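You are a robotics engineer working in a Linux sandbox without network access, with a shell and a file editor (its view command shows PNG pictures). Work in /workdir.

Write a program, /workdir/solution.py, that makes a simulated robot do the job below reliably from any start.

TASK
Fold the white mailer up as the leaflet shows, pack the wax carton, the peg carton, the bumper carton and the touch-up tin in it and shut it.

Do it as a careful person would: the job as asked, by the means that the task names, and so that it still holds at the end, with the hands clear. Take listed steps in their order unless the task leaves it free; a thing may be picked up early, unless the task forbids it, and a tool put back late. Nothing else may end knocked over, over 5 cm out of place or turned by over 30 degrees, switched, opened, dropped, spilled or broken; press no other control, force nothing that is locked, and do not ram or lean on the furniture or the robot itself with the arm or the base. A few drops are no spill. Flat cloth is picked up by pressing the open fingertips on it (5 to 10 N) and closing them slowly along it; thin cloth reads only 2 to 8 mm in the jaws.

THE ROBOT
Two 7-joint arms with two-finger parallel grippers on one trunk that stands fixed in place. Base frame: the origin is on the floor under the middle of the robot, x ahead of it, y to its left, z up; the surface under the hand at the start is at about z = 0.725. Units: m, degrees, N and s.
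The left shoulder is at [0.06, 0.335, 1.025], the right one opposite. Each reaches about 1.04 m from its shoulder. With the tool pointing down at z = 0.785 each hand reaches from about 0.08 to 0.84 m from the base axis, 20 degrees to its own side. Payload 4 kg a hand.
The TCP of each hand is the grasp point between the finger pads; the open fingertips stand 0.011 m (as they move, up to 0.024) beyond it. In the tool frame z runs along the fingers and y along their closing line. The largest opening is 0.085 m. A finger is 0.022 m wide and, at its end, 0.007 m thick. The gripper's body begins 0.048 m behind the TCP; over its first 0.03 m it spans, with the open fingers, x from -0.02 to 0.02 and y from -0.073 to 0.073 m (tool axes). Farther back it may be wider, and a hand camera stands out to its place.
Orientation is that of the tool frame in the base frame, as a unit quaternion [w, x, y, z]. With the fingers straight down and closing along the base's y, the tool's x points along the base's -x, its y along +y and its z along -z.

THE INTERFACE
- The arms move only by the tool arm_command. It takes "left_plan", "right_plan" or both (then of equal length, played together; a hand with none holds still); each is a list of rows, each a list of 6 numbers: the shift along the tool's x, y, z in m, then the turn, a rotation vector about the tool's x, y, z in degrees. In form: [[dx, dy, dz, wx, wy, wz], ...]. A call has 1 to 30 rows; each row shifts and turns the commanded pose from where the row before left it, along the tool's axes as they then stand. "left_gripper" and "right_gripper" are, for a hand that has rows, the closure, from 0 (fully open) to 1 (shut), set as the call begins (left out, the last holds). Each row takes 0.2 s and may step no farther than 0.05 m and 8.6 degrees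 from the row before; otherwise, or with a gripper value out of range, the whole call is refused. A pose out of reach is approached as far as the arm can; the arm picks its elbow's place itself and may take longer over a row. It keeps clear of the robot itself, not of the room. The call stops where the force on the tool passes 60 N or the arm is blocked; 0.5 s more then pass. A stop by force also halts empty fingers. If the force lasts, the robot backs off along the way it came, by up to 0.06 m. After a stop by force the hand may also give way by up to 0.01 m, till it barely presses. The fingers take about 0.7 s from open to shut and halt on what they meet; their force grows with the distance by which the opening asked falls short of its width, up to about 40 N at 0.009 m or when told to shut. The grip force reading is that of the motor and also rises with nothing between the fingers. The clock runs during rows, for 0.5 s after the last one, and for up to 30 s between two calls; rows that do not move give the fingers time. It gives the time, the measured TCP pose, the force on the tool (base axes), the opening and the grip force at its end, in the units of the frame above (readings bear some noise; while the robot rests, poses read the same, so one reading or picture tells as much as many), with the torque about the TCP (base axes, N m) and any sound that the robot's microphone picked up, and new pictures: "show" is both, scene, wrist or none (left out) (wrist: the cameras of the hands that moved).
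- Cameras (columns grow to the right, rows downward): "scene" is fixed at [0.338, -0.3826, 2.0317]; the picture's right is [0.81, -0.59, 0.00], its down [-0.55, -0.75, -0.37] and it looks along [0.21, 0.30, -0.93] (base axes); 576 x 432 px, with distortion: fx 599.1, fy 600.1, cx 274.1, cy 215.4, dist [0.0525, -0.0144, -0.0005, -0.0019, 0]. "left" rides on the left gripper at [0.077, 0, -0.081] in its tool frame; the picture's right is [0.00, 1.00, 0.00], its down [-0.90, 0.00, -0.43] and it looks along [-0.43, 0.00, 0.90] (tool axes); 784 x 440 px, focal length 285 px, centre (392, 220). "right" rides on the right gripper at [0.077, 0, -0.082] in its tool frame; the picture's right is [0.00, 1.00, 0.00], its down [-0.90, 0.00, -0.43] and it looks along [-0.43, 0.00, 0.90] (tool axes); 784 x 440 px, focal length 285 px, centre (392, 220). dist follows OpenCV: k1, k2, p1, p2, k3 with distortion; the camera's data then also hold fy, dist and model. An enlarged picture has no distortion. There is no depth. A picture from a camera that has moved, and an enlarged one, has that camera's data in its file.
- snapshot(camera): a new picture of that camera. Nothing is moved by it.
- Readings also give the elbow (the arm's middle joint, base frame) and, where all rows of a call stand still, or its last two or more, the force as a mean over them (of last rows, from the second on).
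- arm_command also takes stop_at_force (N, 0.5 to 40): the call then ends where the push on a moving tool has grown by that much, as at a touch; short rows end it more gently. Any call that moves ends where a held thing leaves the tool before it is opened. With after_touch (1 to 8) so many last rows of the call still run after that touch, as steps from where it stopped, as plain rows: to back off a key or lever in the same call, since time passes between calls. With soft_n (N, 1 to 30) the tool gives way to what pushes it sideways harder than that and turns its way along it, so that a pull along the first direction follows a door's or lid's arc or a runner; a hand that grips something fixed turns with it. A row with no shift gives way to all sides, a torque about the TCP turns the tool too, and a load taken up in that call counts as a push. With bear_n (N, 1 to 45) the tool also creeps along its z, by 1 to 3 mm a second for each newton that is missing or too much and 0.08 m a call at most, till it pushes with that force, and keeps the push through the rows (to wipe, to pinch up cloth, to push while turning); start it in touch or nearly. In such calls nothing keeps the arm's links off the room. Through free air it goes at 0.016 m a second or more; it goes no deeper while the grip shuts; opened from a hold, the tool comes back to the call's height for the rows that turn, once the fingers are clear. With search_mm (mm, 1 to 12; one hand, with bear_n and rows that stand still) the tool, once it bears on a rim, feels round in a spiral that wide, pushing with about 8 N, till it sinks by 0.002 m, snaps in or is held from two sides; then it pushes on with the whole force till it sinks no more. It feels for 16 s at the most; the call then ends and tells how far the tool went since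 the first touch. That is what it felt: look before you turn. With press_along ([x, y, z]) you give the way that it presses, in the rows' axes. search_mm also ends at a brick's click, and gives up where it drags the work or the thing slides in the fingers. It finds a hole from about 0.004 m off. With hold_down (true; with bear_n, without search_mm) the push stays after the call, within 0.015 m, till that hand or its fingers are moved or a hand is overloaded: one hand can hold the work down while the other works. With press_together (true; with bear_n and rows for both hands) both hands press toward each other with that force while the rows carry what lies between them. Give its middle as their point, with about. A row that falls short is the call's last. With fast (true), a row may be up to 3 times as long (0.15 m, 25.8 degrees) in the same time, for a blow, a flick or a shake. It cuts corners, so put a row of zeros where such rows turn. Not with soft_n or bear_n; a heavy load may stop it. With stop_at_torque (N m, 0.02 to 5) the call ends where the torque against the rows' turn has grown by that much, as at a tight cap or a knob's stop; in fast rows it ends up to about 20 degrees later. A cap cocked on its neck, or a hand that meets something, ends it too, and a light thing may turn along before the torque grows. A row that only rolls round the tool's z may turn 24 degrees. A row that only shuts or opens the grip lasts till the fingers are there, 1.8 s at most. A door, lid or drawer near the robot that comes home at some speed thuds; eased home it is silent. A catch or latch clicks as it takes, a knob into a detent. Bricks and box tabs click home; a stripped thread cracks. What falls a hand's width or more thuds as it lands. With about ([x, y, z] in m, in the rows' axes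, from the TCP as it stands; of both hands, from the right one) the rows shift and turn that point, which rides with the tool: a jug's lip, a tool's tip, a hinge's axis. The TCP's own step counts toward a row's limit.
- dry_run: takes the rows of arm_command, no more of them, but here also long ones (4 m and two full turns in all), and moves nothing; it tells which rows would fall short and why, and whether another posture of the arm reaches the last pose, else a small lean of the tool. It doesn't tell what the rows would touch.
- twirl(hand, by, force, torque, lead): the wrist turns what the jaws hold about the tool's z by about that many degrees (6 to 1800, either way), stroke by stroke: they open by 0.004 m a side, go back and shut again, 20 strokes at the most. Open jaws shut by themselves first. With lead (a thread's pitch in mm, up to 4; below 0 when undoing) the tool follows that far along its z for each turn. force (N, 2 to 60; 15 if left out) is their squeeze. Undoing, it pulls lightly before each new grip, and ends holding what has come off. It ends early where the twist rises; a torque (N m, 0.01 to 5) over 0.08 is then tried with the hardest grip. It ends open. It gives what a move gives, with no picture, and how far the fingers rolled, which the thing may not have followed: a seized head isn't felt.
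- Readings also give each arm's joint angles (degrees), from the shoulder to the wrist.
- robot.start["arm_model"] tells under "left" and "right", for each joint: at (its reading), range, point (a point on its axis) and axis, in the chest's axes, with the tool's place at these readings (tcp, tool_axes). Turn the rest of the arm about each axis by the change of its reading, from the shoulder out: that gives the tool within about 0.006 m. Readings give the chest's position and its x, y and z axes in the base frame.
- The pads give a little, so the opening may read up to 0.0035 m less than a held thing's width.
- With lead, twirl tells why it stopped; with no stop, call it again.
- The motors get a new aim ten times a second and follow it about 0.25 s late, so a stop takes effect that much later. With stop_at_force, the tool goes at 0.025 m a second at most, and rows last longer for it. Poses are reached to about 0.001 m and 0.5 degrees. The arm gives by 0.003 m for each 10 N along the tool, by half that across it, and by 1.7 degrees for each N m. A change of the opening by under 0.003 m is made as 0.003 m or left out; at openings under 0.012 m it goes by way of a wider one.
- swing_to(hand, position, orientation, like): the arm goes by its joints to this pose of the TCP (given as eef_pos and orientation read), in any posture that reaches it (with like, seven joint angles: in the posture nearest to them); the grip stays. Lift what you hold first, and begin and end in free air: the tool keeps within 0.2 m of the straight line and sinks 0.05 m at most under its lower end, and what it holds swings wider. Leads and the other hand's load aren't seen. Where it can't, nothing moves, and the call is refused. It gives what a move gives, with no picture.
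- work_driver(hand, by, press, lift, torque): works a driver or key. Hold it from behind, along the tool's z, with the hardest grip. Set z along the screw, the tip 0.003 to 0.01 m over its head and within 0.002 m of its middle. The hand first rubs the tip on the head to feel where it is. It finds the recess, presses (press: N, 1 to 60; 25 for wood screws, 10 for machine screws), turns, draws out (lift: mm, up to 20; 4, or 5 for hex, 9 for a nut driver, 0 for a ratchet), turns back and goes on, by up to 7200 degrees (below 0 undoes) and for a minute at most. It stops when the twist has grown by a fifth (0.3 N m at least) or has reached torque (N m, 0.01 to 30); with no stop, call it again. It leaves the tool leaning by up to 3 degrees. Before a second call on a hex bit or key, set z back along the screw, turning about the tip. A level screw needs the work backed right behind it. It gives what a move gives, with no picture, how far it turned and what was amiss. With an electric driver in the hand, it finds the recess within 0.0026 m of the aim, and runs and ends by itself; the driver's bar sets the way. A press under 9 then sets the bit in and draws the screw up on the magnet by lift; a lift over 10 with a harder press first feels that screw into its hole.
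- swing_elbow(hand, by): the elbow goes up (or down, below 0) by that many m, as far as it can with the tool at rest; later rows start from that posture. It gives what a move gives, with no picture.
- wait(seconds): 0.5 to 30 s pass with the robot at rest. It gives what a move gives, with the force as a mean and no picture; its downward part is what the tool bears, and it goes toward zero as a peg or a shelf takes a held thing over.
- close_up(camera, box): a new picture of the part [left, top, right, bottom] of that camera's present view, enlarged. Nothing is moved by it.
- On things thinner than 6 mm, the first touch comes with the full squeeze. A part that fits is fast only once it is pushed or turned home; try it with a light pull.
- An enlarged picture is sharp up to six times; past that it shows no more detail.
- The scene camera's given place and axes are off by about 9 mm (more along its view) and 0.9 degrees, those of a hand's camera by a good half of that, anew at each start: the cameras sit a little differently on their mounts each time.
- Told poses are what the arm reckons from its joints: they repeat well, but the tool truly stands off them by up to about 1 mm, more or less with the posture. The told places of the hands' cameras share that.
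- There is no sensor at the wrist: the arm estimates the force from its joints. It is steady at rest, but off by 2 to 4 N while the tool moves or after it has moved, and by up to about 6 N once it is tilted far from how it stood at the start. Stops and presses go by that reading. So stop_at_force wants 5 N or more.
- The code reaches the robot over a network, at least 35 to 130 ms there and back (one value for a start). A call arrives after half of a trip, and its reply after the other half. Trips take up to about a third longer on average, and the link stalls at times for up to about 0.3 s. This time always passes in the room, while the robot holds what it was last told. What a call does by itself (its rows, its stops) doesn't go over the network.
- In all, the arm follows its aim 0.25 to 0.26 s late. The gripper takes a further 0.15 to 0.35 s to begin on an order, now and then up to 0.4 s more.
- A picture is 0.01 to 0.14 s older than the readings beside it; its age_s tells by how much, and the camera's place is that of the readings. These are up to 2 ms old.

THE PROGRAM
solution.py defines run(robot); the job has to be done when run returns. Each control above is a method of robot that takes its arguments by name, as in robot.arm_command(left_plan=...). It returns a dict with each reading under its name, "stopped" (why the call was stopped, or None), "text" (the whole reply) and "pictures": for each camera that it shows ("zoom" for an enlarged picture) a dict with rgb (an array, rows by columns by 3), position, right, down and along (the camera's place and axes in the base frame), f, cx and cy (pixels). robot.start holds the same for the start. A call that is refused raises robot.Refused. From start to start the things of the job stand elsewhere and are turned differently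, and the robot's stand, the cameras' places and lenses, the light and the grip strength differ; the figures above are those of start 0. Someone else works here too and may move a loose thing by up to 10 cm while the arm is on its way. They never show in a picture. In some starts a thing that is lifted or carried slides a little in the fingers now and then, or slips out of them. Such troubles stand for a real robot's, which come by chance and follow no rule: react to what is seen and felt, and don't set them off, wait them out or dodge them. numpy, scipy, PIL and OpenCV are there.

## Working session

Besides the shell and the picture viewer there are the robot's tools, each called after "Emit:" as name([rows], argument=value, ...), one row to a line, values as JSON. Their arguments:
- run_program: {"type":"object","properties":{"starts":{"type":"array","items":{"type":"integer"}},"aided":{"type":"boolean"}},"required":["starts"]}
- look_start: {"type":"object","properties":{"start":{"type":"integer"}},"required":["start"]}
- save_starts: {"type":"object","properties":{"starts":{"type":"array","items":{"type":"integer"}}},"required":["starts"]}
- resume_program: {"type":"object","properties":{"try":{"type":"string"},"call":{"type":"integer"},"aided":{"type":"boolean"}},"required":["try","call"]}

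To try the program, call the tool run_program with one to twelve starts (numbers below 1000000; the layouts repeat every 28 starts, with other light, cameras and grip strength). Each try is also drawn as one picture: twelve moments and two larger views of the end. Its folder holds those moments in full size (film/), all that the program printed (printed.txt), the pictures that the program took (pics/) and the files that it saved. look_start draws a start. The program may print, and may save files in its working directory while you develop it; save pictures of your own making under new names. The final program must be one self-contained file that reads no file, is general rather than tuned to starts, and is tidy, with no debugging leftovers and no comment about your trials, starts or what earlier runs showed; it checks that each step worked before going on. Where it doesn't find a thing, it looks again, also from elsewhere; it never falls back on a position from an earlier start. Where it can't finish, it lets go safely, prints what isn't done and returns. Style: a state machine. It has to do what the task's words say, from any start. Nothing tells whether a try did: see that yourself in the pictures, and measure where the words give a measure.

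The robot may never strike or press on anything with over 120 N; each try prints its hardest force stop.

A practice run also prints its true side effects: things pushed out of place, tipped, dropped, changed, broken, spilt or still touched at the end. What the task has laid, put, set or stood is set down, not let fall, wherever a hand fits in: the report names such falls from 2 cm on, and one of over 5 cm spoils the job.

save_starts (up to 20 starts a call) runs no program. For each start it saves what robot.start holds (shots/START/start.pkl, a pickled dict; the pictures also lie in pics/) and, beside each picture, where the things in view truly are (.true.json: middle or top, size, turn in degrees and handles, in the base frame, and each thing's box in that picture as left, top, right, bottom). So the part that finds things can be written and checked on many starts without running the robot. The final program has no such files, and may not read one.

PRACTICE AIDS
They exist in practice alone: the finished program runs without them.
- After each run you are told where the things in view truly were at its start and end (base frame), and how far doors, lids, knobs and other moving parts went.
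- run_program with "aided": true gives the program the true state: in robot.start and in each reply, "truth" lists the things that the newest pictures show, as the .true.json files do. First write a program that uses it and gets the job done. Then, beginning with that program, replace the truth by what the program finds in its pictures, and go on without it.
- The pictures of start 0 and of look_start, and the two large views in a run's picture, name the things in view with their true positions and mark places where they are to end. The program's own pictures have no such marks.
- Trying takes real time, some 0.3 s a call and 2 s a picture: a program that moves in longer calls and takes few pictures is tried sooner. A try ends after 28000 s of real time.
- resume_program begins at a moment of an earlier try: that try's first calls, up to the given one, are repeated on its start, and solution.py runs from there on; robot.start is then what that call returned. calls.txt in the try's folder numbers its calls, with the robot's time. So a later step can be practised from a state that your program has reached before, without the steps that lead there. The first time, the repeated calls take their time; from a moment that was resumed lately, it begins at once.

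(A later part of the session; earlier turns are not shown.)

View /workdir/runs/039_start3/film.png

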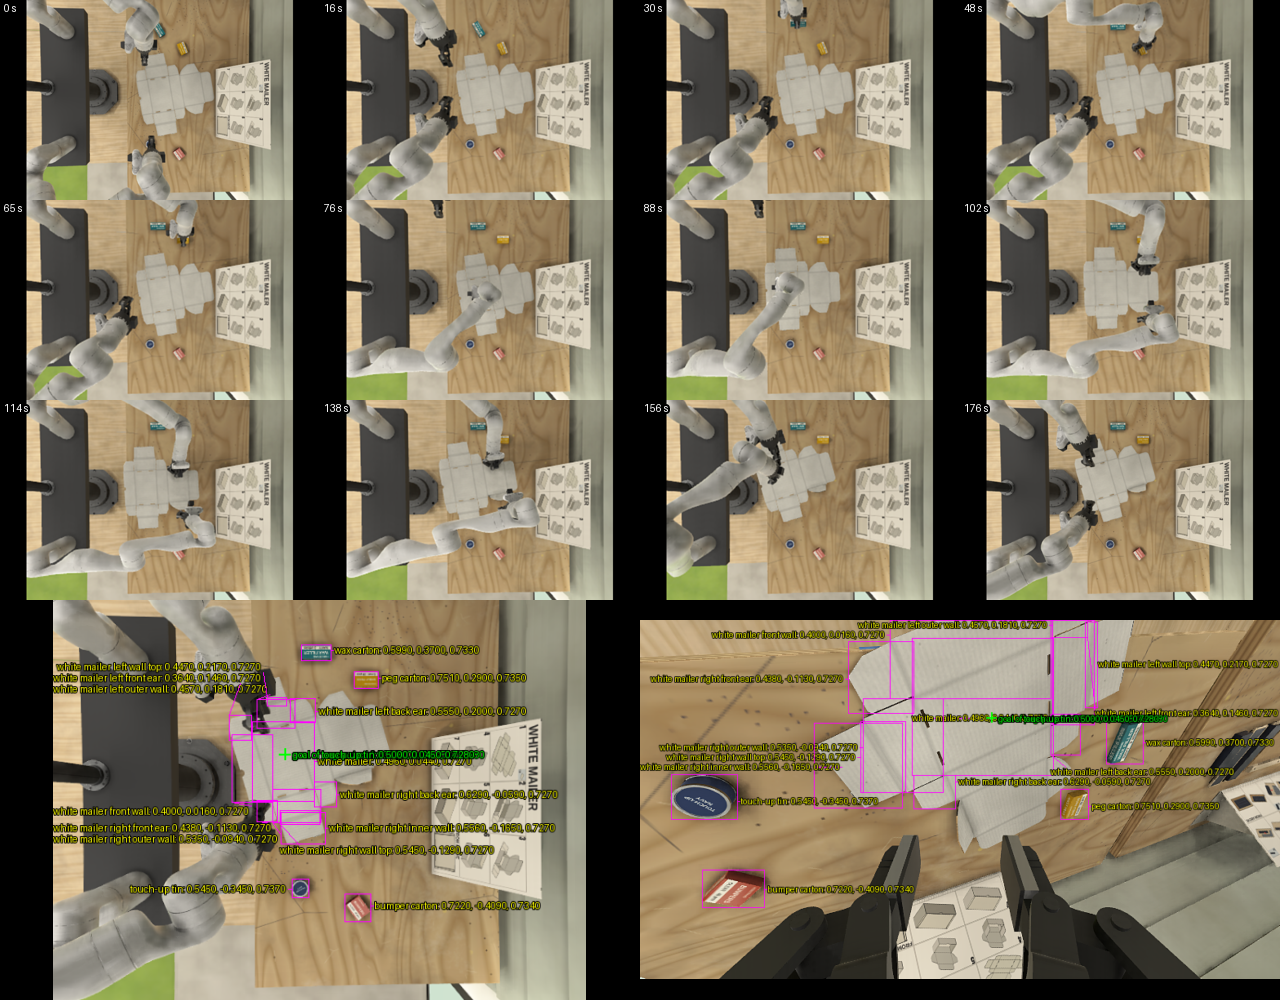

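```bash
cd /workdir/dev; ls; wc -l *.py; cat core.py dbg.py
```

```text
aided.py
aims.txt
core.py
dbg.py
f1.py
f2.py
job.py
last.sh
lib0.py
log.txt
lrun.py
lsim.py
mk.sh
mont.py
old
p1.py
r.py
rect.py
res.py
show.sh
   46 aided.py
  197 core.py
   28 dbg.py
  301 f1.py
   93 f2.py
  206 job.py
  152 lib0.py
   24 lrun.py
  179 lsim.py
   14 mont.py
  124 p1.py
    1 r.py
   20 rect.py
    6 res.py
 1391 total
"""Fold the white mailer, pack the four things in it and shut it.  Lengths are in mm, angles in degrees."""
import collections
import math
import re
import numpy as np
import cv2
from scipy.spatial.transform import Rotation

HANDS = ('left', 'right')
HAND_OF = {-1: 'left', 1: 'right'}
TABLE = 725.0
OPEN = 85.2


# ---------------------------------------------------------------- poses

def sin(a):
    return math.sin(math.radians(a))


def cos(a):
    return math.cos(math.radians(a))


def unit(v):
    v = np.asarray(v, float)
    return v / np.linalg.norm(v)


def spin(vector):
    """Rotation matrix of a rotation vector."""
    return cv2.Rodrigues(np.radians(np.asarray(vector, float)))[0]


def spin_of(R):
    """Rotation vector of a rotation matrix."""
    return np.degrees(Rotation.from_matrix(R).as_rotvec())


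def pose(p=(0, 0, 0), R=np.eye(3)):
    T = np.eye(4)
    T[:3, :3], T[:3, 3] = R, p
    return T


def apply(T, points):
    return np.asarray(points, float) @ T[:3, :3].T + T[:3, 3]


def shifted(T, by):
    return pose(by) @ T


def backed(T, by):
    """The tool pose T drawn back along its fingers."""
    return T @ pose((0, 0, -by))


def axes(z, x):
    """Tool axes with the fingers along z and the camera's side as near to x as can be."""
    z = unit(z)
    x = unit(np.asarray(x, float) - z * (z @ np.asarray(x, float)))
    return np.column_stack([x, np.cross(z, x), z])


def heading(azimuth):
    return np.array([cos(azimuth), sin(azimuth), 0.0])


def leaning(tilt, toward, camera):
    """Axes of a hand that stands upright with its camera toward one azimuth and then leans toward another."""
    return spin(tilt * heading(toward + 90)) @ axes((0, 0, -1), heading(camera))


def placed(R, point, part):
    """Tool pose with axes R that has `part` (tool frame) at `point`."""
    return pose(np.asarray(point, float) - R @ np.asarray(part, float), R)


def mirrored(T, side):
    """A tool pose made for the mailer's right side (1), for either side."""
    return T if side > 0 else np.diag([-1., 1, 1, 1]) @ T @ np.diag([1., -1, 1, 1])


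def row(A, B):
    return np.r_[A[:3, :3].T @ (B[:3, 3] - A[:3, 3]), spin_of(A[:3, :3].T @ B[:3, :3])]


def blend(A, B, share):
    r = row(A, B) * share
    return A @ pose(r[:3], spin(r[3:]))


def tip_reach(width):
    """How far the fingertips stand beyond the TCP at an opening."""
    return math.sqrt(57.5 ** 2 - (width / 2 - 5.6) ** 2) - 33.5


# ---------------------------------------------------------------- the arms

UPRIGHT = axes((0, 0, -1), (-1, 0, 0))


class Trouble(Exception):
    """A step did not go as it should."""


class GiveUp(Exception):
    """A step has been tried too often."""


class Arms:
    """Both arms, moved through lists of tool poses in the base frame."""

    def __init__(self, robot):
        self.robot = robot
        self.reading = robot.start
        self.aim = {hand: self.pose(hand) for hand in HANDS}
        self.heard = ''

    def pose(self, hand):
        w, x, y, z = self.reading[hand + '_orientation']
        return pose(np.array(self.reading[hand + '_eef_pos']) * 1000, Rotation.from_quat([x, y, z, w]).as_matrix())

    def width(self, hand):
        return self.reading[hand + '_grip_width'] * 1000

    def force(self, hand):
        return np.array(self.reading[hand + '_ft_force'])

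    def follow(self, paths, step=40, turn=8, widths=None, rest=0, **options):
        """Take each hand of `paths` through its poses; both hands keep in step."""
        ways = {hand: [self.aim[hand]] for hand in paths}
        for i in range(max(map(len, paths.values()))):
            legs = {hand: (ways[hand][-1], path[min(i, len(path) - 1)]) for hand, path in paths.items()}
            sizes = [np.linalg.norm(row(*leg).reshape(2, 3), axis=1) / (step, turn) for leg in legs.values()]
            count = max(1, math.ceil(np.max(sizes) - 1e-6))
            for hand, leg in legs.items():
                ways[hand] += [blend(*leg, (j + 1) / count) for j in range(count)]
        for way in ways.values():
            way += [way[-1]] * rest
        grips = {hand + '_gripper': float(np.clip(1 - width / OPEN, 0, 1)) for hand, width in (widths or {}).items()}
        done = 0
        while done < len(way) - 1:
            parts = {hand: [self.aim[hand]] + way[done + 1:done + 31] for hand, way in ways.items()}
            plans = {hand + '_plan': [(row(A, B) * [.001, .001, .001, 1, 1, 1]).tolist() for A, B in zip(part, part[1:])]
                     for hand, part in parts.items()}
            self.reading = self.robot.arm_command(**plans, **grips, **options)
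            grips, stopped = {}, self.reading['stopped']
            self.heard += self.reading.get('heard') or ''
            if not stopped:
                self.aim.update({hand: part[-1] for hand, part in parts.items()})
                done += 30
                continue
            idle = {hand: [T] for hand, T in self.aim.items() if hand not in paths}
            self.aim = {hand: self.pose(hand) for hand in HANDS}
            log('STOP', stopped[:80])
            if idle:
                self.follow(idle, step=12)
            if 'left the tool' not in stopped:
                raise Trouble(stopped)
            rows = int(re.search(r'row (\d+)', stopped).group(1))
            rest = {hand: way[min(done + rows, len(way) - 1):] for hand, way in ways.items()}
            self.follow(rest, min(step + 1, 49), min(turn + .4, 8.55), **options)
            return

    def move(self, hand, *path, width=None, **options):
        self.follow({hand: path}, widths=None if width is None else {hand: width}, **options)

    def travel(self, goals, **options):
        """Go through free air, turning each hand the way round that its wrist allows."""
        ends = {hand: (self.tilt_and_yaw(hand, self.aim[hand]), self.tilt_and_yaw(hand, T)) for hand, T in goals.items()}
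        count = max(math.ceil(max(np.linalg.norm(goals[hand][:3, 3] - self.aim[hand][:3, 3]) / 45,
                                  (abs(b[3] - a[3]) + np.linalg.norm(b[:3] - a[:3])) / 8.4, 1))
                    for hand, (a, b) in ends.items())
        paths = {hand: [] for hand in goals}
        for hand, (a, b) in ends.items():
            start, goal = self.aim[hand][:3, 3], goals[hand][:3, 3]
            for share in np.arange(1, count + 1) / count:
                turn = a + (b - a) * share
                paths[hand].append(pose(start + (goal - start) * share, spin(turn[:3]) @ spin((0, 0, turn[3])) @ UPRIGHT))
        self.follow(paths, step=49, turn=8.5, **options)
        for hand in goals:
            miss = np.linalg.norm(row(self.aim[hand], self.pose(hand)).reshape(2, 3), axis=1)
            if miss[0] > 6 or miss[1] > 2.5:
                self.aim[hand] = self.pose(hand)
                raise Trouble(f'the {hand} hand did not reach its place')

    @staticmethod
    def tilt_and_yaw(hand, T):
        z = T[:3, 2]
        across = np.cross((0, 0, -1), z)
        size = np.linalg.norm(across)
        tilt = across / max(size, 1e-9) * math.degrees(math.atan2(size, -z[2]))
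        level = spin(-tilt) @ T[:3, :3] @ UPRIGHT.T
        least = -35 if hand == 'left' else -325
        return np.r_[tilt, (math.degrees(math.atan2(level[1, 0], level[0, 0])) - least) % 360 + least]

LOG=open('log.txt','w'); DATA=open('data.pk','wb'); OPT={}; WAS={}; STATE={}
import pickle, json
np.set_printoptions(precision=1, suppress=True, linewidth=160)
def log(*a): print(*a,file=LOG,flush=True)
def short(n): return ''.join(w[0] for w in n.replace('white mailer ','').split()).upper()
def thing(r,n): return next((t for t in r.get('truth',[]) if t['name']==n),None)
def true_frame(r):
    m=thing(r,'white mailer'); return pose((m['centre'][0]*1000,m['centre'][1]*1000,TABLE),spin((0,0,m['yaw'])))
def record(tag,r):
    a=STATE['arms']
    for k,p in r['pictures'].items(): pickle.dump(dict(tag=tag,camera=k,t=r.get('t',a.reading['t']),truth=r.get('truth'),pic={x:v for x,v in p.items() if x!='rgb'},sum=int(p['rgb'].astype(int).sum()),tool={h:a.pose(h) for h in HANDS},width={h:a.width(h) for h in HANDS}),DATA); DATA.flush()
def report(eyes):
    M=eyes.frame; WAS.update(ch:={k:v for k,v in eyes.folds.items() if abs(v-WAS.get(k,0))>.9})
    log('%.0f'%STATE['arms'].reading['t'],'LOOK %.1f %.1f %.1f'%(*M[:2,3],math.degrees(math.atan2(M[1,0],M[0,0]))),' '.join(f"{short(k)}={v:.0f}" for k,v in ch.items()))
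def rep(tag):
    a=STATE['arms']; R=spin((0,0,90)); o=[]
    for h in HANDS:
        lag=(R@(a.aim[h]-a.pose(h))[:3,3]).round().astype(int).tolist(); F=R@a.force(h)
        if a.pose(h)[2,3]<1000: o.append(f"{h[0]}:w{a.width(h):.1f}"+(f"/{a.reading[h+'_finger_force']:.0f}" if a.reading[h+'_finger_force']>3 else '')+(f" d{lag}" if max(map(abs,lag))>2 else '')+(f" F{F.round().astype(int).tolist()}" if np.linalg.norm(F)>6 else ''))
    log('  %.0f'%a.reading['t'],tag,'|',*[x.replace(', ',',') for x in o],a.heard); a.heard=''
AIMS=open('aims.txt','w'); RESUME={}
_follow,_init=Arms.follow,Arms.__init__
def _f(self,*a,**k):
    _follow(self,*a,**k); print(json.dumps([self.reading['t'],{h:T.round(6).tolist() for h,T in self.aim.items()}]),file=AIMS,flush=True)
def _i(self,robot):
    _init(self,robot); self.aim.update({h:np.array(T) for h,T in RESUME.items()}); STATE['arms']=self
Arms.follow,Arms.__init__=_f,_i
```

```bash
cd /workdir/dev; cat f1.py f2.py
```

```text
# ---------------------------------------------------------------- fingers on card

UP = np.array([0, 0, 1.])
SHOULDER = {'left': (60, 335), 'right': (60, -335)}


def pressing(R, width, point, normal, finger=0):
    """Pose with axes R whose fingertips (or the one on side `finger` of the tool's y) rest on a face at `point`."""
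    n = R.T @ normal
    middle, half = (finger * (width / 2 + 3.4), 3.4) if finger else (0, width / 2 + 6.8)
    return placed(R, point + normal * (11 * abs(n[0]) + half * abs(n[1])), (0, middle, tip_reach(width)))


def tip_at(R, point, width=0):
    return placed(R, point, (0, 0, tip_reach(width)))


def raised(T, by):
    return shifted(T, (0, 0, by))


class Edge:
    """A free edge of the flat blank, with poses in its frame: x inward, z up."""

    def __init__(self, M, point, inward, width=32):
        self.frame, self.width = M @ pose((*point, 0), spin((0, 0, inward))), width

    def corners(self, a, b, tilt=0):
        """The leading corners of the two fingertips at (inward, up) a and b."""
        du, dz = b[0] - a[0], b[1] - a[1]
        y = unit((du, -math.sqrt((self.width + 6.8) ** 2 - du ** 2 - dz ** 2), dz))
        z = np.array([sin(tilt), 0, -cos(tilt)])
        z = unit(z - y * (y @ z))
        middle = ((a[0] + b[0]) / 2, 0, (a[1] + b[1]) / 2)
        return self.frame @ placed(np.column_stack([np.cross(y, z), y, z]), middle, (11, 0, tip_reach(self.width)))

    def above(self, height=120):
        return self.corners((-9, height), (-9, height))

    def rocked(self, inward, tilt):
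        return self.corners(*[(inward, .5 + 22 * sin(tilt))] * 2, tilt)

    def ramp(self, length, angle, tilt, bite):
        """The sides of the fingers carry the edge of a panel that is raised by `angle`."""
        reach = length - bite
        tip = (length - reach * cos(angle) - 1.5 * sin(angle) + 8 * sin(tilt),
               2.5 + reach * sin(angle) - 1.5 * cos(angle) - 8 * cos(tilt))
        return self.corners(tip, tip, tilt)

    def face(self, hinge, angle, radius, tilt):
        """The fingertips on the outside of a panel that turns about the hinge (inward, up)."""
        normal = np.array([-sin(angle), 0, -cos(angle)])
        point = (hinge[0], 0, hinge[1]) + radius * np.array([-cos(angle), 0, sin(angle)]) + 1.5 * normal
        return self.frame @ pressing(leaning(tilt, 180, 0), self.width, point, normal)


def take_edge(arms, hand, edge, bite):
    """One fingertip lifts the edge by friction, the other slips under it, and the hand rocks in."""
    at = edge.corners
    arms.move(hand, at((-7, 4), (-11, 5)), rest=1)
    arms.move(hand, at((-7, -1.5), (-11, 1)), rest=1); rep('table')
    arms.move(hand, at((bite, -1.5), (bite - 4, 1)), step=4, turn=6, rest=1); rep('bite')
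    arms.move(hand, at((bite, 5.5), (bite - 4, .5)), at((bite, 5.5), (bite, 0)), at((bite - 3, 5.5), (bite, 0)),
              at((bite - 2, 2.5), (bite, 2.5), 7), edge.rocked(bite + 1, 14), edge.rocked(bite + 3, 22), step=3, turn=4); rep('edge')


def hold(arms, hand, T, depth=22):
    """Press down on the card at T; the arm's give makes the force."""
    arms.move(hand, raised(T, 3), rest=1)
    back = unit(SHOULDER[hand] - T[:2, 3]) * (0 if OPT else .4)
    arms.move(hand, T, shifted(T, np.r_[back, -1] * depth), step=6, rest=1); rep('held')


def let_go(arms, hand, T, height=150):
    arms.move(hand, T, raised(T, 10), raised(T, height), step=25)


def holder(M, side, point, tilt):
    """Shut fingers on the card at `point`, leaning toward their own side, the camera looking across."""
    return M @ mirrored(pressing(leaning(tilt, 0, 180), 0, np.array([*point, 3.]), UP), side)


def leave_wall(arms, hand, back=110):
    T = arms.pose(hand)
    arms.move(hand, T, step=8)
    arms.move(hand, T, width=42, rest=3)
    arms.move(hand, backed(T, back), step=25); rep('left')


# ---------------------------------------------------------------- front and back walls, ears

SHORT_RAMP = ((20, 28, 6), (25, 32, 6), (30, 35, 5), (40, 35, 5), (55, 35, 4))


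def lid_frame(wall, lid=0):
    """Where the flat lid's points are once the back wall and the lid's own crease are folded."""
    hinge = lambda y, angle: pose((0, y, 1.5), spin((angle, 0, 0))) @ pose((0, -y, -1.5))
    return hinge(66.4, wall) @ hinge(134.3, lid)


def wing_grip(wall, lid, wing, push=0):
    """The right hand's grip on the lid's right wing at these three folds, pushed toward the lid's hinge."""
    return (lid_frame(wall, lid) @ pose((97, 216 - push, 1.5), spin((0, -wing, 0)))
            @ pose((62, 2, 0), axes((-cos(10), -sin(10), 0), (0, 1, 0))))


def lift_wing(arms, M):
    """Bend the lid's right wing off the table, as a handle for the back wall."""
    edge, length = Edge(M, (156.6, 215), 180, 26), 59.6
    H = holder(M, -1, (55, 190), 30)
    arms.travel({'left': raised(H, 150), 'right': edge.above()}, widths={'left': 0, 'right': edge.width})
    hold(arms, 'left', H, 26)
    take_edge(arms, 'right', edge, 5)
    arms.move('right', *[edge.ramp(length, *k) for k in SHORT_RAMP], step=4, turn=4)
    arms.move('right', *[edge.face((length, 1.5), angle, radius, 30) for angle, radius in
                         ((60, 46), (70, 46), (80, 46), (92, 46), (92, 46), (70, 46), (45, 50), (45, 100))]); rep('wing')
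    arms.move('right', raised(arms.aim['right'], 70))
    let_go(arms, 'left', H, 110)


def raise_back(arms, M, wing):
    """Swing the back wall well past upright by the lid's wing, so that it springs back to upright."""
    H = M @ pressing(leaning(25, -100, -90), 0, np.array([-50, -38, 3.]), UP)
    at = lambda *k: M @ wing_grip(*k)
    arms.travel({'left': raised(H, 60), 'right': backed(at(0, 0, wing), 70)}, widths={'left': 0, 'right': 50})
    hold(arms, 'left', H)
    arms.move('right', at(0, 0, wing), step=15)
    arms.move('right', at(0, 0, wing), width=0, rest=3); rep('shut')
    keys = np.array([(0, 0, wing, 0), (10, 0, 52, 0), (60, -4, 28, 0), (80, -10, 18, 4), (100, -20, 10, 8),
                     (120, -32, 5, 10), (140, -48, 5, 12), (163, -67, 5, 17)])
    crank = lambda t: at(t, *[np.interp(t, keys[:, 0], keys[:, i]) for i in (1, 2, 3)])
    arms.move('right', *map(crank, range(5, 81, 5)), step=20); rep('80')
    for t in (100, 120, 140, 163):
        arms.move('right', *map(crank, (t - 12, t - 8, t - 4, t)), step=20, rest=1); rep(f'{t}')
    arms.move('right', *[at(*k) for k in np.linspace((160, -65, 5, 8), (100, -35, 10, 0), 10)], rest=1); rep('100')
    arms.move('right', *[at(*k) for k in np.linspace((100, -35, 10, 0), (98, 0, 10, 0), 6)], rest=1); rep('straight')
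    arms.move('right', at(92, -10, 15), at(88, -18, 20))
    arms.move('right', at(88, -18, 20), width=60, rest=3)
    arms.move('right', backed(at(88, -18, 20), 70))
    arms.move('right', shifted(arms.aim['right'], M[:3, :3] @ (20, -150, 110)))
    let_go(arms, 'left', H, 110)


def raise_front(arms, M):
    edge, length = Edge(M, (-45, -135), 90), 68.4
    H = M @ pressing(spin((6, 0, 0)) @ leaning(22, 0, -90), 0, np.array([65, 22, 3.]), UP)
    arms.travel({'right': raised(H, 110), 'left': edge.above()}, widths={'left': edge.width, 'right': 0})
    hold(arms, 'right', H)
    take_edge(arms, 'left', edge, 8)
    arms.move('left', *[edge.ramp(length, *k) for k in SHORT_RAMP], step=4, turn=4)
    arc = lambda angle: edge.face((length, 1.5), angle, 55, np.interp(angle, [60, 120], [35, 20]))
    arms.move('left', *map(arc, range(60, 176, 5)), rest=5); rep('peak')
    arms.move('left', *map(arc, range(160, 69, -10)), edge.face((length, 1.5), 55, 60, 30))
    arms.move('left', shifted(arms.aim['left'], M[:3, :3] @ (0, -30, 120)))
    let_go(arms, 'right', H, 110)


def ear_pose(M, side, end, angle):
    """The shut fingers low on the outside of an ear (end: -1 front, 1 back) that is folded by `angle`."""
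    if angle < 0:
        point, normal = np.array([89 + 63 * cos(angle), end * (68.5 - 63 * sin(angle)), 13]), np.array([0., end, 0])
    else:
        normal = np.array([sin(angle), end * cos(angle), 0])
        point = np.array([105 + 47 * cos(angle), end * (67 - 47 * sin(angle)), 13]) + 1.5 * normal
    forward = np.interp(angle, [10, 60], [0, 16]) if end > 0 else 0
    R = spin((forward, 0, 0)) @ leaning(np.interp(angle, [0, 40, 90, 150], [52, 50, 32, 5]), 0, -90)
    return M @ mirrored(pressing(R, 0, point, normal), side)


def fold_ears(arms, M, side, ends):
    hand, other = HAND_OF[side], HAND_OF[-side]
    H = holder(M, -side, (215, 0), 25)
    arms.travel({other: raised(H, 130), hand: shifted(ear_pose(M, side, -1, 0), M[:3, :3] @ (side * 90, 30, 130))},
                widths={hand: 0, other: 0})
    hold(arms, other, H, 16)
    for end in ends:
        at = lambda angle: ear_pose(M, side, end, angle)
        start = shifted(at(-50), M[:3, :3] @ (0, end * 16, 0))
        arms.travel({hand: shifted(start, M[:3, :3] @ (side * 70, 0, 30))})
        arms.move(hand, start, step=25)
        arms.move(hand, *map(at, range(-50, 161, 10)), step=15, rest=1); rep('peak')
        arms.move(hand, *map(at, range(150, 59, -15)), shifted(at(60), M[:3, :3] @ (side * 90, -end * 20, 40)))
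    arms.move(hand, raised(arms.aim[hand], 90))
    let_go(arms, other, H, 130)


# ---------------------------------------------------------------- side walls

SIDE = 142.3
ROLL = [(90, 45, 24, 72), (100, 46, 18, 72), (110, 46, 13, 68), (120, 47, 9, 60), (130, 48, 5, 50),
        (140, 51, 2, 43), (150, 55, 0, 37), (160, 57, -3, 29), (170, 57, -4, 19), (180, 57, -3, 9.3)]


def roll_pose(wall, roll, radius, tilt, width):
    """One fingertip on the inner wall, rolled over the outer wall's top; the other outside the outer wall."""
    way = lambda a: np.array([cos(a), 0, sin(a)])
    normal = way(wall + roll - 90)
    point = (108.3, 8, 1.5) + 68 * way(wall) + 6.7 * way(wall + roll / 2) + radius * way(wall + roll) + 1.5 * normal
    R = leaning(tilt, 0, -90)
    return pressing(R, width, point, normal, -1 if R[0, 1] > 0 else 1)


def side_edge(M, side):
    return Edge(M, (side * 250.6, 0), 90 + 90 * side)


def lift_side(arms, M, side):
    """Bend a side up to the ears and let it spring back half way."""
    hand, other, edge = HAND_OF[side], HAND_OF[-side], side_edge(M, side)
    H = holder(M, -side, (20, -5), 12)
    arms.travel({other: raised(H, 130), hand: edge.above(135)}, widths={other: 0, hand: edge.width})
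    hold(arms, other, H)
    take_edge(arms, hand, edge, 5)
    arms.move(hand, *[edge.ramp(SIDE, *k) for k in
                      ((10, 20, 6), (14, 28, 5), (20, 35, 5), (30, 40, 5), (40, 45, 5), (50, 50, 6))], step=8, turn=5)
    face = lambda angle, radius=112: edge.face((SIDE, 1.5), angle, radius, 50)
    arms.move(hand, *map(face, (60, 70, 80, 92)), step=12, rest=1); rep('90')
    arms.move(hand, face(75), face(55), face(35, 135), face(33, 170), raised(face(33, 170), 90))
    let_go(arms, other, H, 130)


def draw_upright(arms, M, end, lean):
    """The right hand grips a right ear and swings it about the crease of its wall, which leans outward by `lean`."""
    T = M @ tip_at(leaning(0, 0, -90), (106, end * 32, 45))
    hinge = M @ pose((0, end * 66.5, 1.5))
    swung = lambda angle, down: raised(hinge @ pose(R=spin((end * angle, 0, 0))) @ np.linalg.inv(hinge) @ T, -down)
    arms.travel({'right': raised(T, 90)}, widths={'right': 42})
    arms.move('right', T, step=25, rest=1)
    arms.move('right', T, width=0, rest=3); rep('ear')
    arms.move('right', swung(lean / 2, 2), swung(lean + 4, 5), turn=4, rest=1); rep('swung')
    arms.move('right', swung(lean + 1, 3), rest=1)


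def bend_side(arms, M, side):
    """Stand a half-raised side against the ears, crease its top and begin to roll it in."""
    hand, edge = HAND_OF[side], side_edge(M, side)
    face = lambda angle, radius, tilt=50: edge.face((SIDE, 1.5), angle, radius, tilt)
    arms.move(hand, face(30, 175), face(32, 118), face(45, 112), face(60, 112), face(70, 118), face(80, 122), face(90, 124),
              step=15, rest=1); rep('90')
    top = lambda angle: edge.face((SIDE + 1, 69.5), angle, 56, np.interp(angle, [90, 200], [50, 25]))
    arms.move(hand, *map(top, range(100, 201, 10)), step=12, rest=1); rep('200')
    arms.move(hand, *map(top, range(180, 119, -20)), face(70, 120, 45), face(45, 150, 40))
    at = lambda *k: M @ mirrored(roll_pose(*k), side)
    arms.travel({hand: shifted(at(45, 55, 45, 28, 72), M[:3, :3] @ (side * 35, 0, 10))}, widths={hand: 72})
    arms.move(hand, *[at(*k, 45, 28, 72) for k in ((50, 58), (65, 62), (80, 66), (90, 72))], step=10, rest=1); rep('72')
    arms.move(hand, at(90, *ROLL[0]), at(90, *ROLL[1]), step=6, turn=5, rest=1)
    for k in ROLL[2:4]:
        arms.move(hand, at(90, *k), width=k[3], rest=1)
    rep('120')


def beside(M, side):
    return raised(side_edge(M, side).face((SIDE, 1.5), 30, 175, 50), 90)


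def palm_pose(M, side, height):
    """The fingers astride a side wall, the palm over its top."""
    return M @ mirrored(tip_at(leaning(25, -90, -90), (105, 10, height), 10), side)


def seat_side(arms, M, side):
    """Roll the inner wall down and press the wall's top till the tabs click into their slots."""
    hand = HAND_OF[side]
    for k in ROLL[4:]:
        arms.move(hand, M @ mirrored(roll_pose(90, *k), side), width=k[3], rest=2); rep(f'{k[0]}')
    arms.move(hand, palm_pose(M, side, 20), turn=6, rest=1); rep('leant')
    for height in (12, 4, -4, -12):
        arms.move(hand, palm_pose(M, side, height), step=4, rest=1); rep(f'palm {height}')


def grip_wall(arms, M, side, press=6):
    """Hold the box by a finished side wall."""
    hand = HAND_OF[side]
    T = M @ mirrored(tip_at(leaning(25, -90, -90), (105, -22, 42), 10), side)
    arms.travel({hand: backed(T, 80)}, widths={hand: 42})
    arms.move(hand, T, step=25, rest=1)
    arms.move(hand, T, width=0, rest=3)
    arms.move(hand, raised(T, -press), step=6, rest=1); rep('wall')


def roll_left(arms, M, back_lean):
    H = holder(M, 1, (50, -5), 12)
    arms.travel({'right': raised(H, 130), 'left': beside(M, -1)}, widths={'right': 0, 'left': 32})
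    hold(arms, 'right', H)
    bend_side(arms, M, -1)
    let_go(arms, 'right', H, 130)
    draw_upright(arms, M, 1, back_lean)
    seat_side(arms, M, -1)
    leave_wall(arms, 'right')
    leave_wall(arms, 'left')


def roll_right(arms, M):
    arms.travel({'right': beside(M, 1)}, widths={'right': 32})
    grip_wall(arms, M, -1, 14)
    bend_side(arms, M, 1)
    seat_side(arms, M, 1)
    leave_wall(arms, 'right')
    leave_wall(arms, 'left')


# ---------------------------------------------------------------- the lid

def tuck_grip(side, lid, tuck, press=0):
    """A hand's grip on the tuck flap of the formed box, the camera toward its own side."""
    flap = lid_frame(90, lid) @ pose((42, 264 - press, 1.5), spin((tuck, 0, 0)))
    return mirrored(flap @ tip_at(axes((-sin(18), -cos(18), 0), (1, 0, 0)), (0, 20, 0)), side)


def take_tuck(arms, M, side, lid):
    """Hold the box by its other side, pinch the tuck flap and stand the lid upright."""
    hand = HAND_OF[side]
    at = lambda *k: M @ tuck_grip(side, *k)
    T = at(lid, -lid * .6)
    grip_wall(arms, M, -side)
    arms.travel({hand: backed(T, 85)}, widths={hand: 60})
    arms.move(hand, T, step=25, rest=1)
    arms.move(hand, T, width=0, rest=3); rep('pinched')
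    arms.move(hand, at(lid / 2, -lid * .3), at(0, 0), step=15, rest=1)


def wing_pose(M, side, angle):
    """The shut fingers on the outside of a wing of the upright lid."""
    lid = lid_frame(90, 0)
    normal = lid[:3, :3] @ (sin(angle), 0, -cos(angle))
    point = apply(lid, (97 + 46 * cos(angle), 215, 1.5 + 46 * sin(angle))) + 1.5 * normal
    R = spin((0, 0, np.interp(angle, [70, 160], [0, -28]))) @ leaning(50, 0, -90)
    return M @ mirrored(pressing(R, 0, point, normal), side)


def fold_wing(arms, M, side, lid, peak):
    hand, other = HAND_OF[side], HAND_OF[-side]
    take_tuck(arms, M, -side, lid)
    arms.move(other, M @ tuck_grip(-side, 0, 0, 8), step=8, rest=1); rep('upright')
    leave_wall(arms, hand)
    at = lambda angle: wing_pose(M, side, angle)
    outside = shifted(at(-20), M[:3, :3] @ (side * 50, 0, 25))
    arms.travel({hand: shifted(outside, M[:3, :3] @ (side * 30, -120, 30))}, widths={hand: 0})
    arms.move(hand, outside, *map(at, range(-20, 91, 10)), step=20, rest=1); rep('90')
    arms.move(hand, *map(at, np.linspace(100, peak, 9)), step=15, rest=2); rep('peak')
    arms.move(hand, *map(at, range(165, 74, -15)), shifted(at(75), M[:3, :3] @ (side * 70, -40, 80)))
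    T = M @ tuck_grip(-side, -12, 4)
    arms.move(other, M @ tuck_grip(-side, 0, 0), T, step=12)
    arms.move(other, T, width=60, rest=3)
    arms.move(other, backed(T, 85), step=25)


def bend_tuck(arms, M, lid):
    at = lambda *k: M @ tuck_grip(-1, *k)
    take_tuck(arms, M, -1, lid)
    arms.move('left', *[at(*k) for k in np.linspace((0, 0), (-45, 116), 16)], rest=2); rep('tuck')
    arms.move('left', *[at(*k) for k in np.linspace((-45, 116), (-12, 60), 8)], rest=1)
    arms.move('left', at(-12, 60), width=45, rest=3)
    arms.move('left', backed(at(-12, 60), 70))
    leave_wall(arms, 'right')


def lid_pose(lid, tuck, near, far):
    """One fingertip on the lid `near` its fold with the tuck flap, the other `far` down the flap; also their opening."""
    F = lid_frame(90, lid)
    a = apply(F, (0, 264 - near, 0))
    b = apply(F, (0, 264 + far * cos(tuck) + 1.5 * sin(tuck), 1.5 + far * sin(tuck) - 1.5 * cos(tuck)))
    width = np.linalg.norm(a - b)
    return tip_at(axes(np.cross(a - b, (1, 0, 0)), (-1, 0, 0)), (a + b) / 2, width), width


def hook_pose(lid, near, width, tilt=0):
    """The open hand with its far fingertip on the lid, `near` the fold with the tuck flap."""
    R = leaning(tilt, -90, 180)
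    return placed(R, apply(lid_frame(90, lid), (0, 264 - near, 0)), (0, np.sign(R[1, 1]) * width / 2, tip_reach(width)))


def shut_lid(arms, M, lid):
    """Draw the lid down, bend the tuck flap in behind the front wall and press the lid home."""
    H = M @ placed(leaning(26, 0, 0), (109.8, -30, 71), (-4, 0, tip_reach(0)))
    arms.travel({'right': shifted(H, M[:3, :3] @ (50, 0, 70))}, widths={'right': 0})
    arms.move('right', raised(H, 25))
    hold(arms, 'right', H, 14)
    hook = lambda angle: M @ hook_pose(angle, 20, 84)
    behind = min(lid, -5) - 10
    arms.travel({'left': raised(hook(behind), 120)}, widths={'left': 84})
    arms.move('left', hook(behind), step=25); rep('behind')
    arms.move('left', *map(hook, np.linspace(behind, 45, 14)), step=15, rest=1); rep('45')
    for k in ((47, 60, 24, 50), (48, 78, 28, 46), (50, 97, 30, 42), (54, 116, 32, 36), (63, 116, 32, 32), (71, 110, 32, 28)):
        T, width = lid_pose(*k)
        arms.move('left', M @ T, width=width, rest=1); rep(f'{k[:2]}')
    last = lambda angle: M @ hook_pose(angle, 32, 60, -6)
    arms.move('left', last(72), width=60, rest=1); rep('upright')
    arms.move('left', *map(last, (80, 86, 90)), step=8, rest=1); rep('down')
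    arms.move('left', raised(last(90), -14), step=5, rest=2); rep('pressed')
    let_go(arms, 'left', last(90), 120)
    let_go(arms, 'right', H, 100)
```

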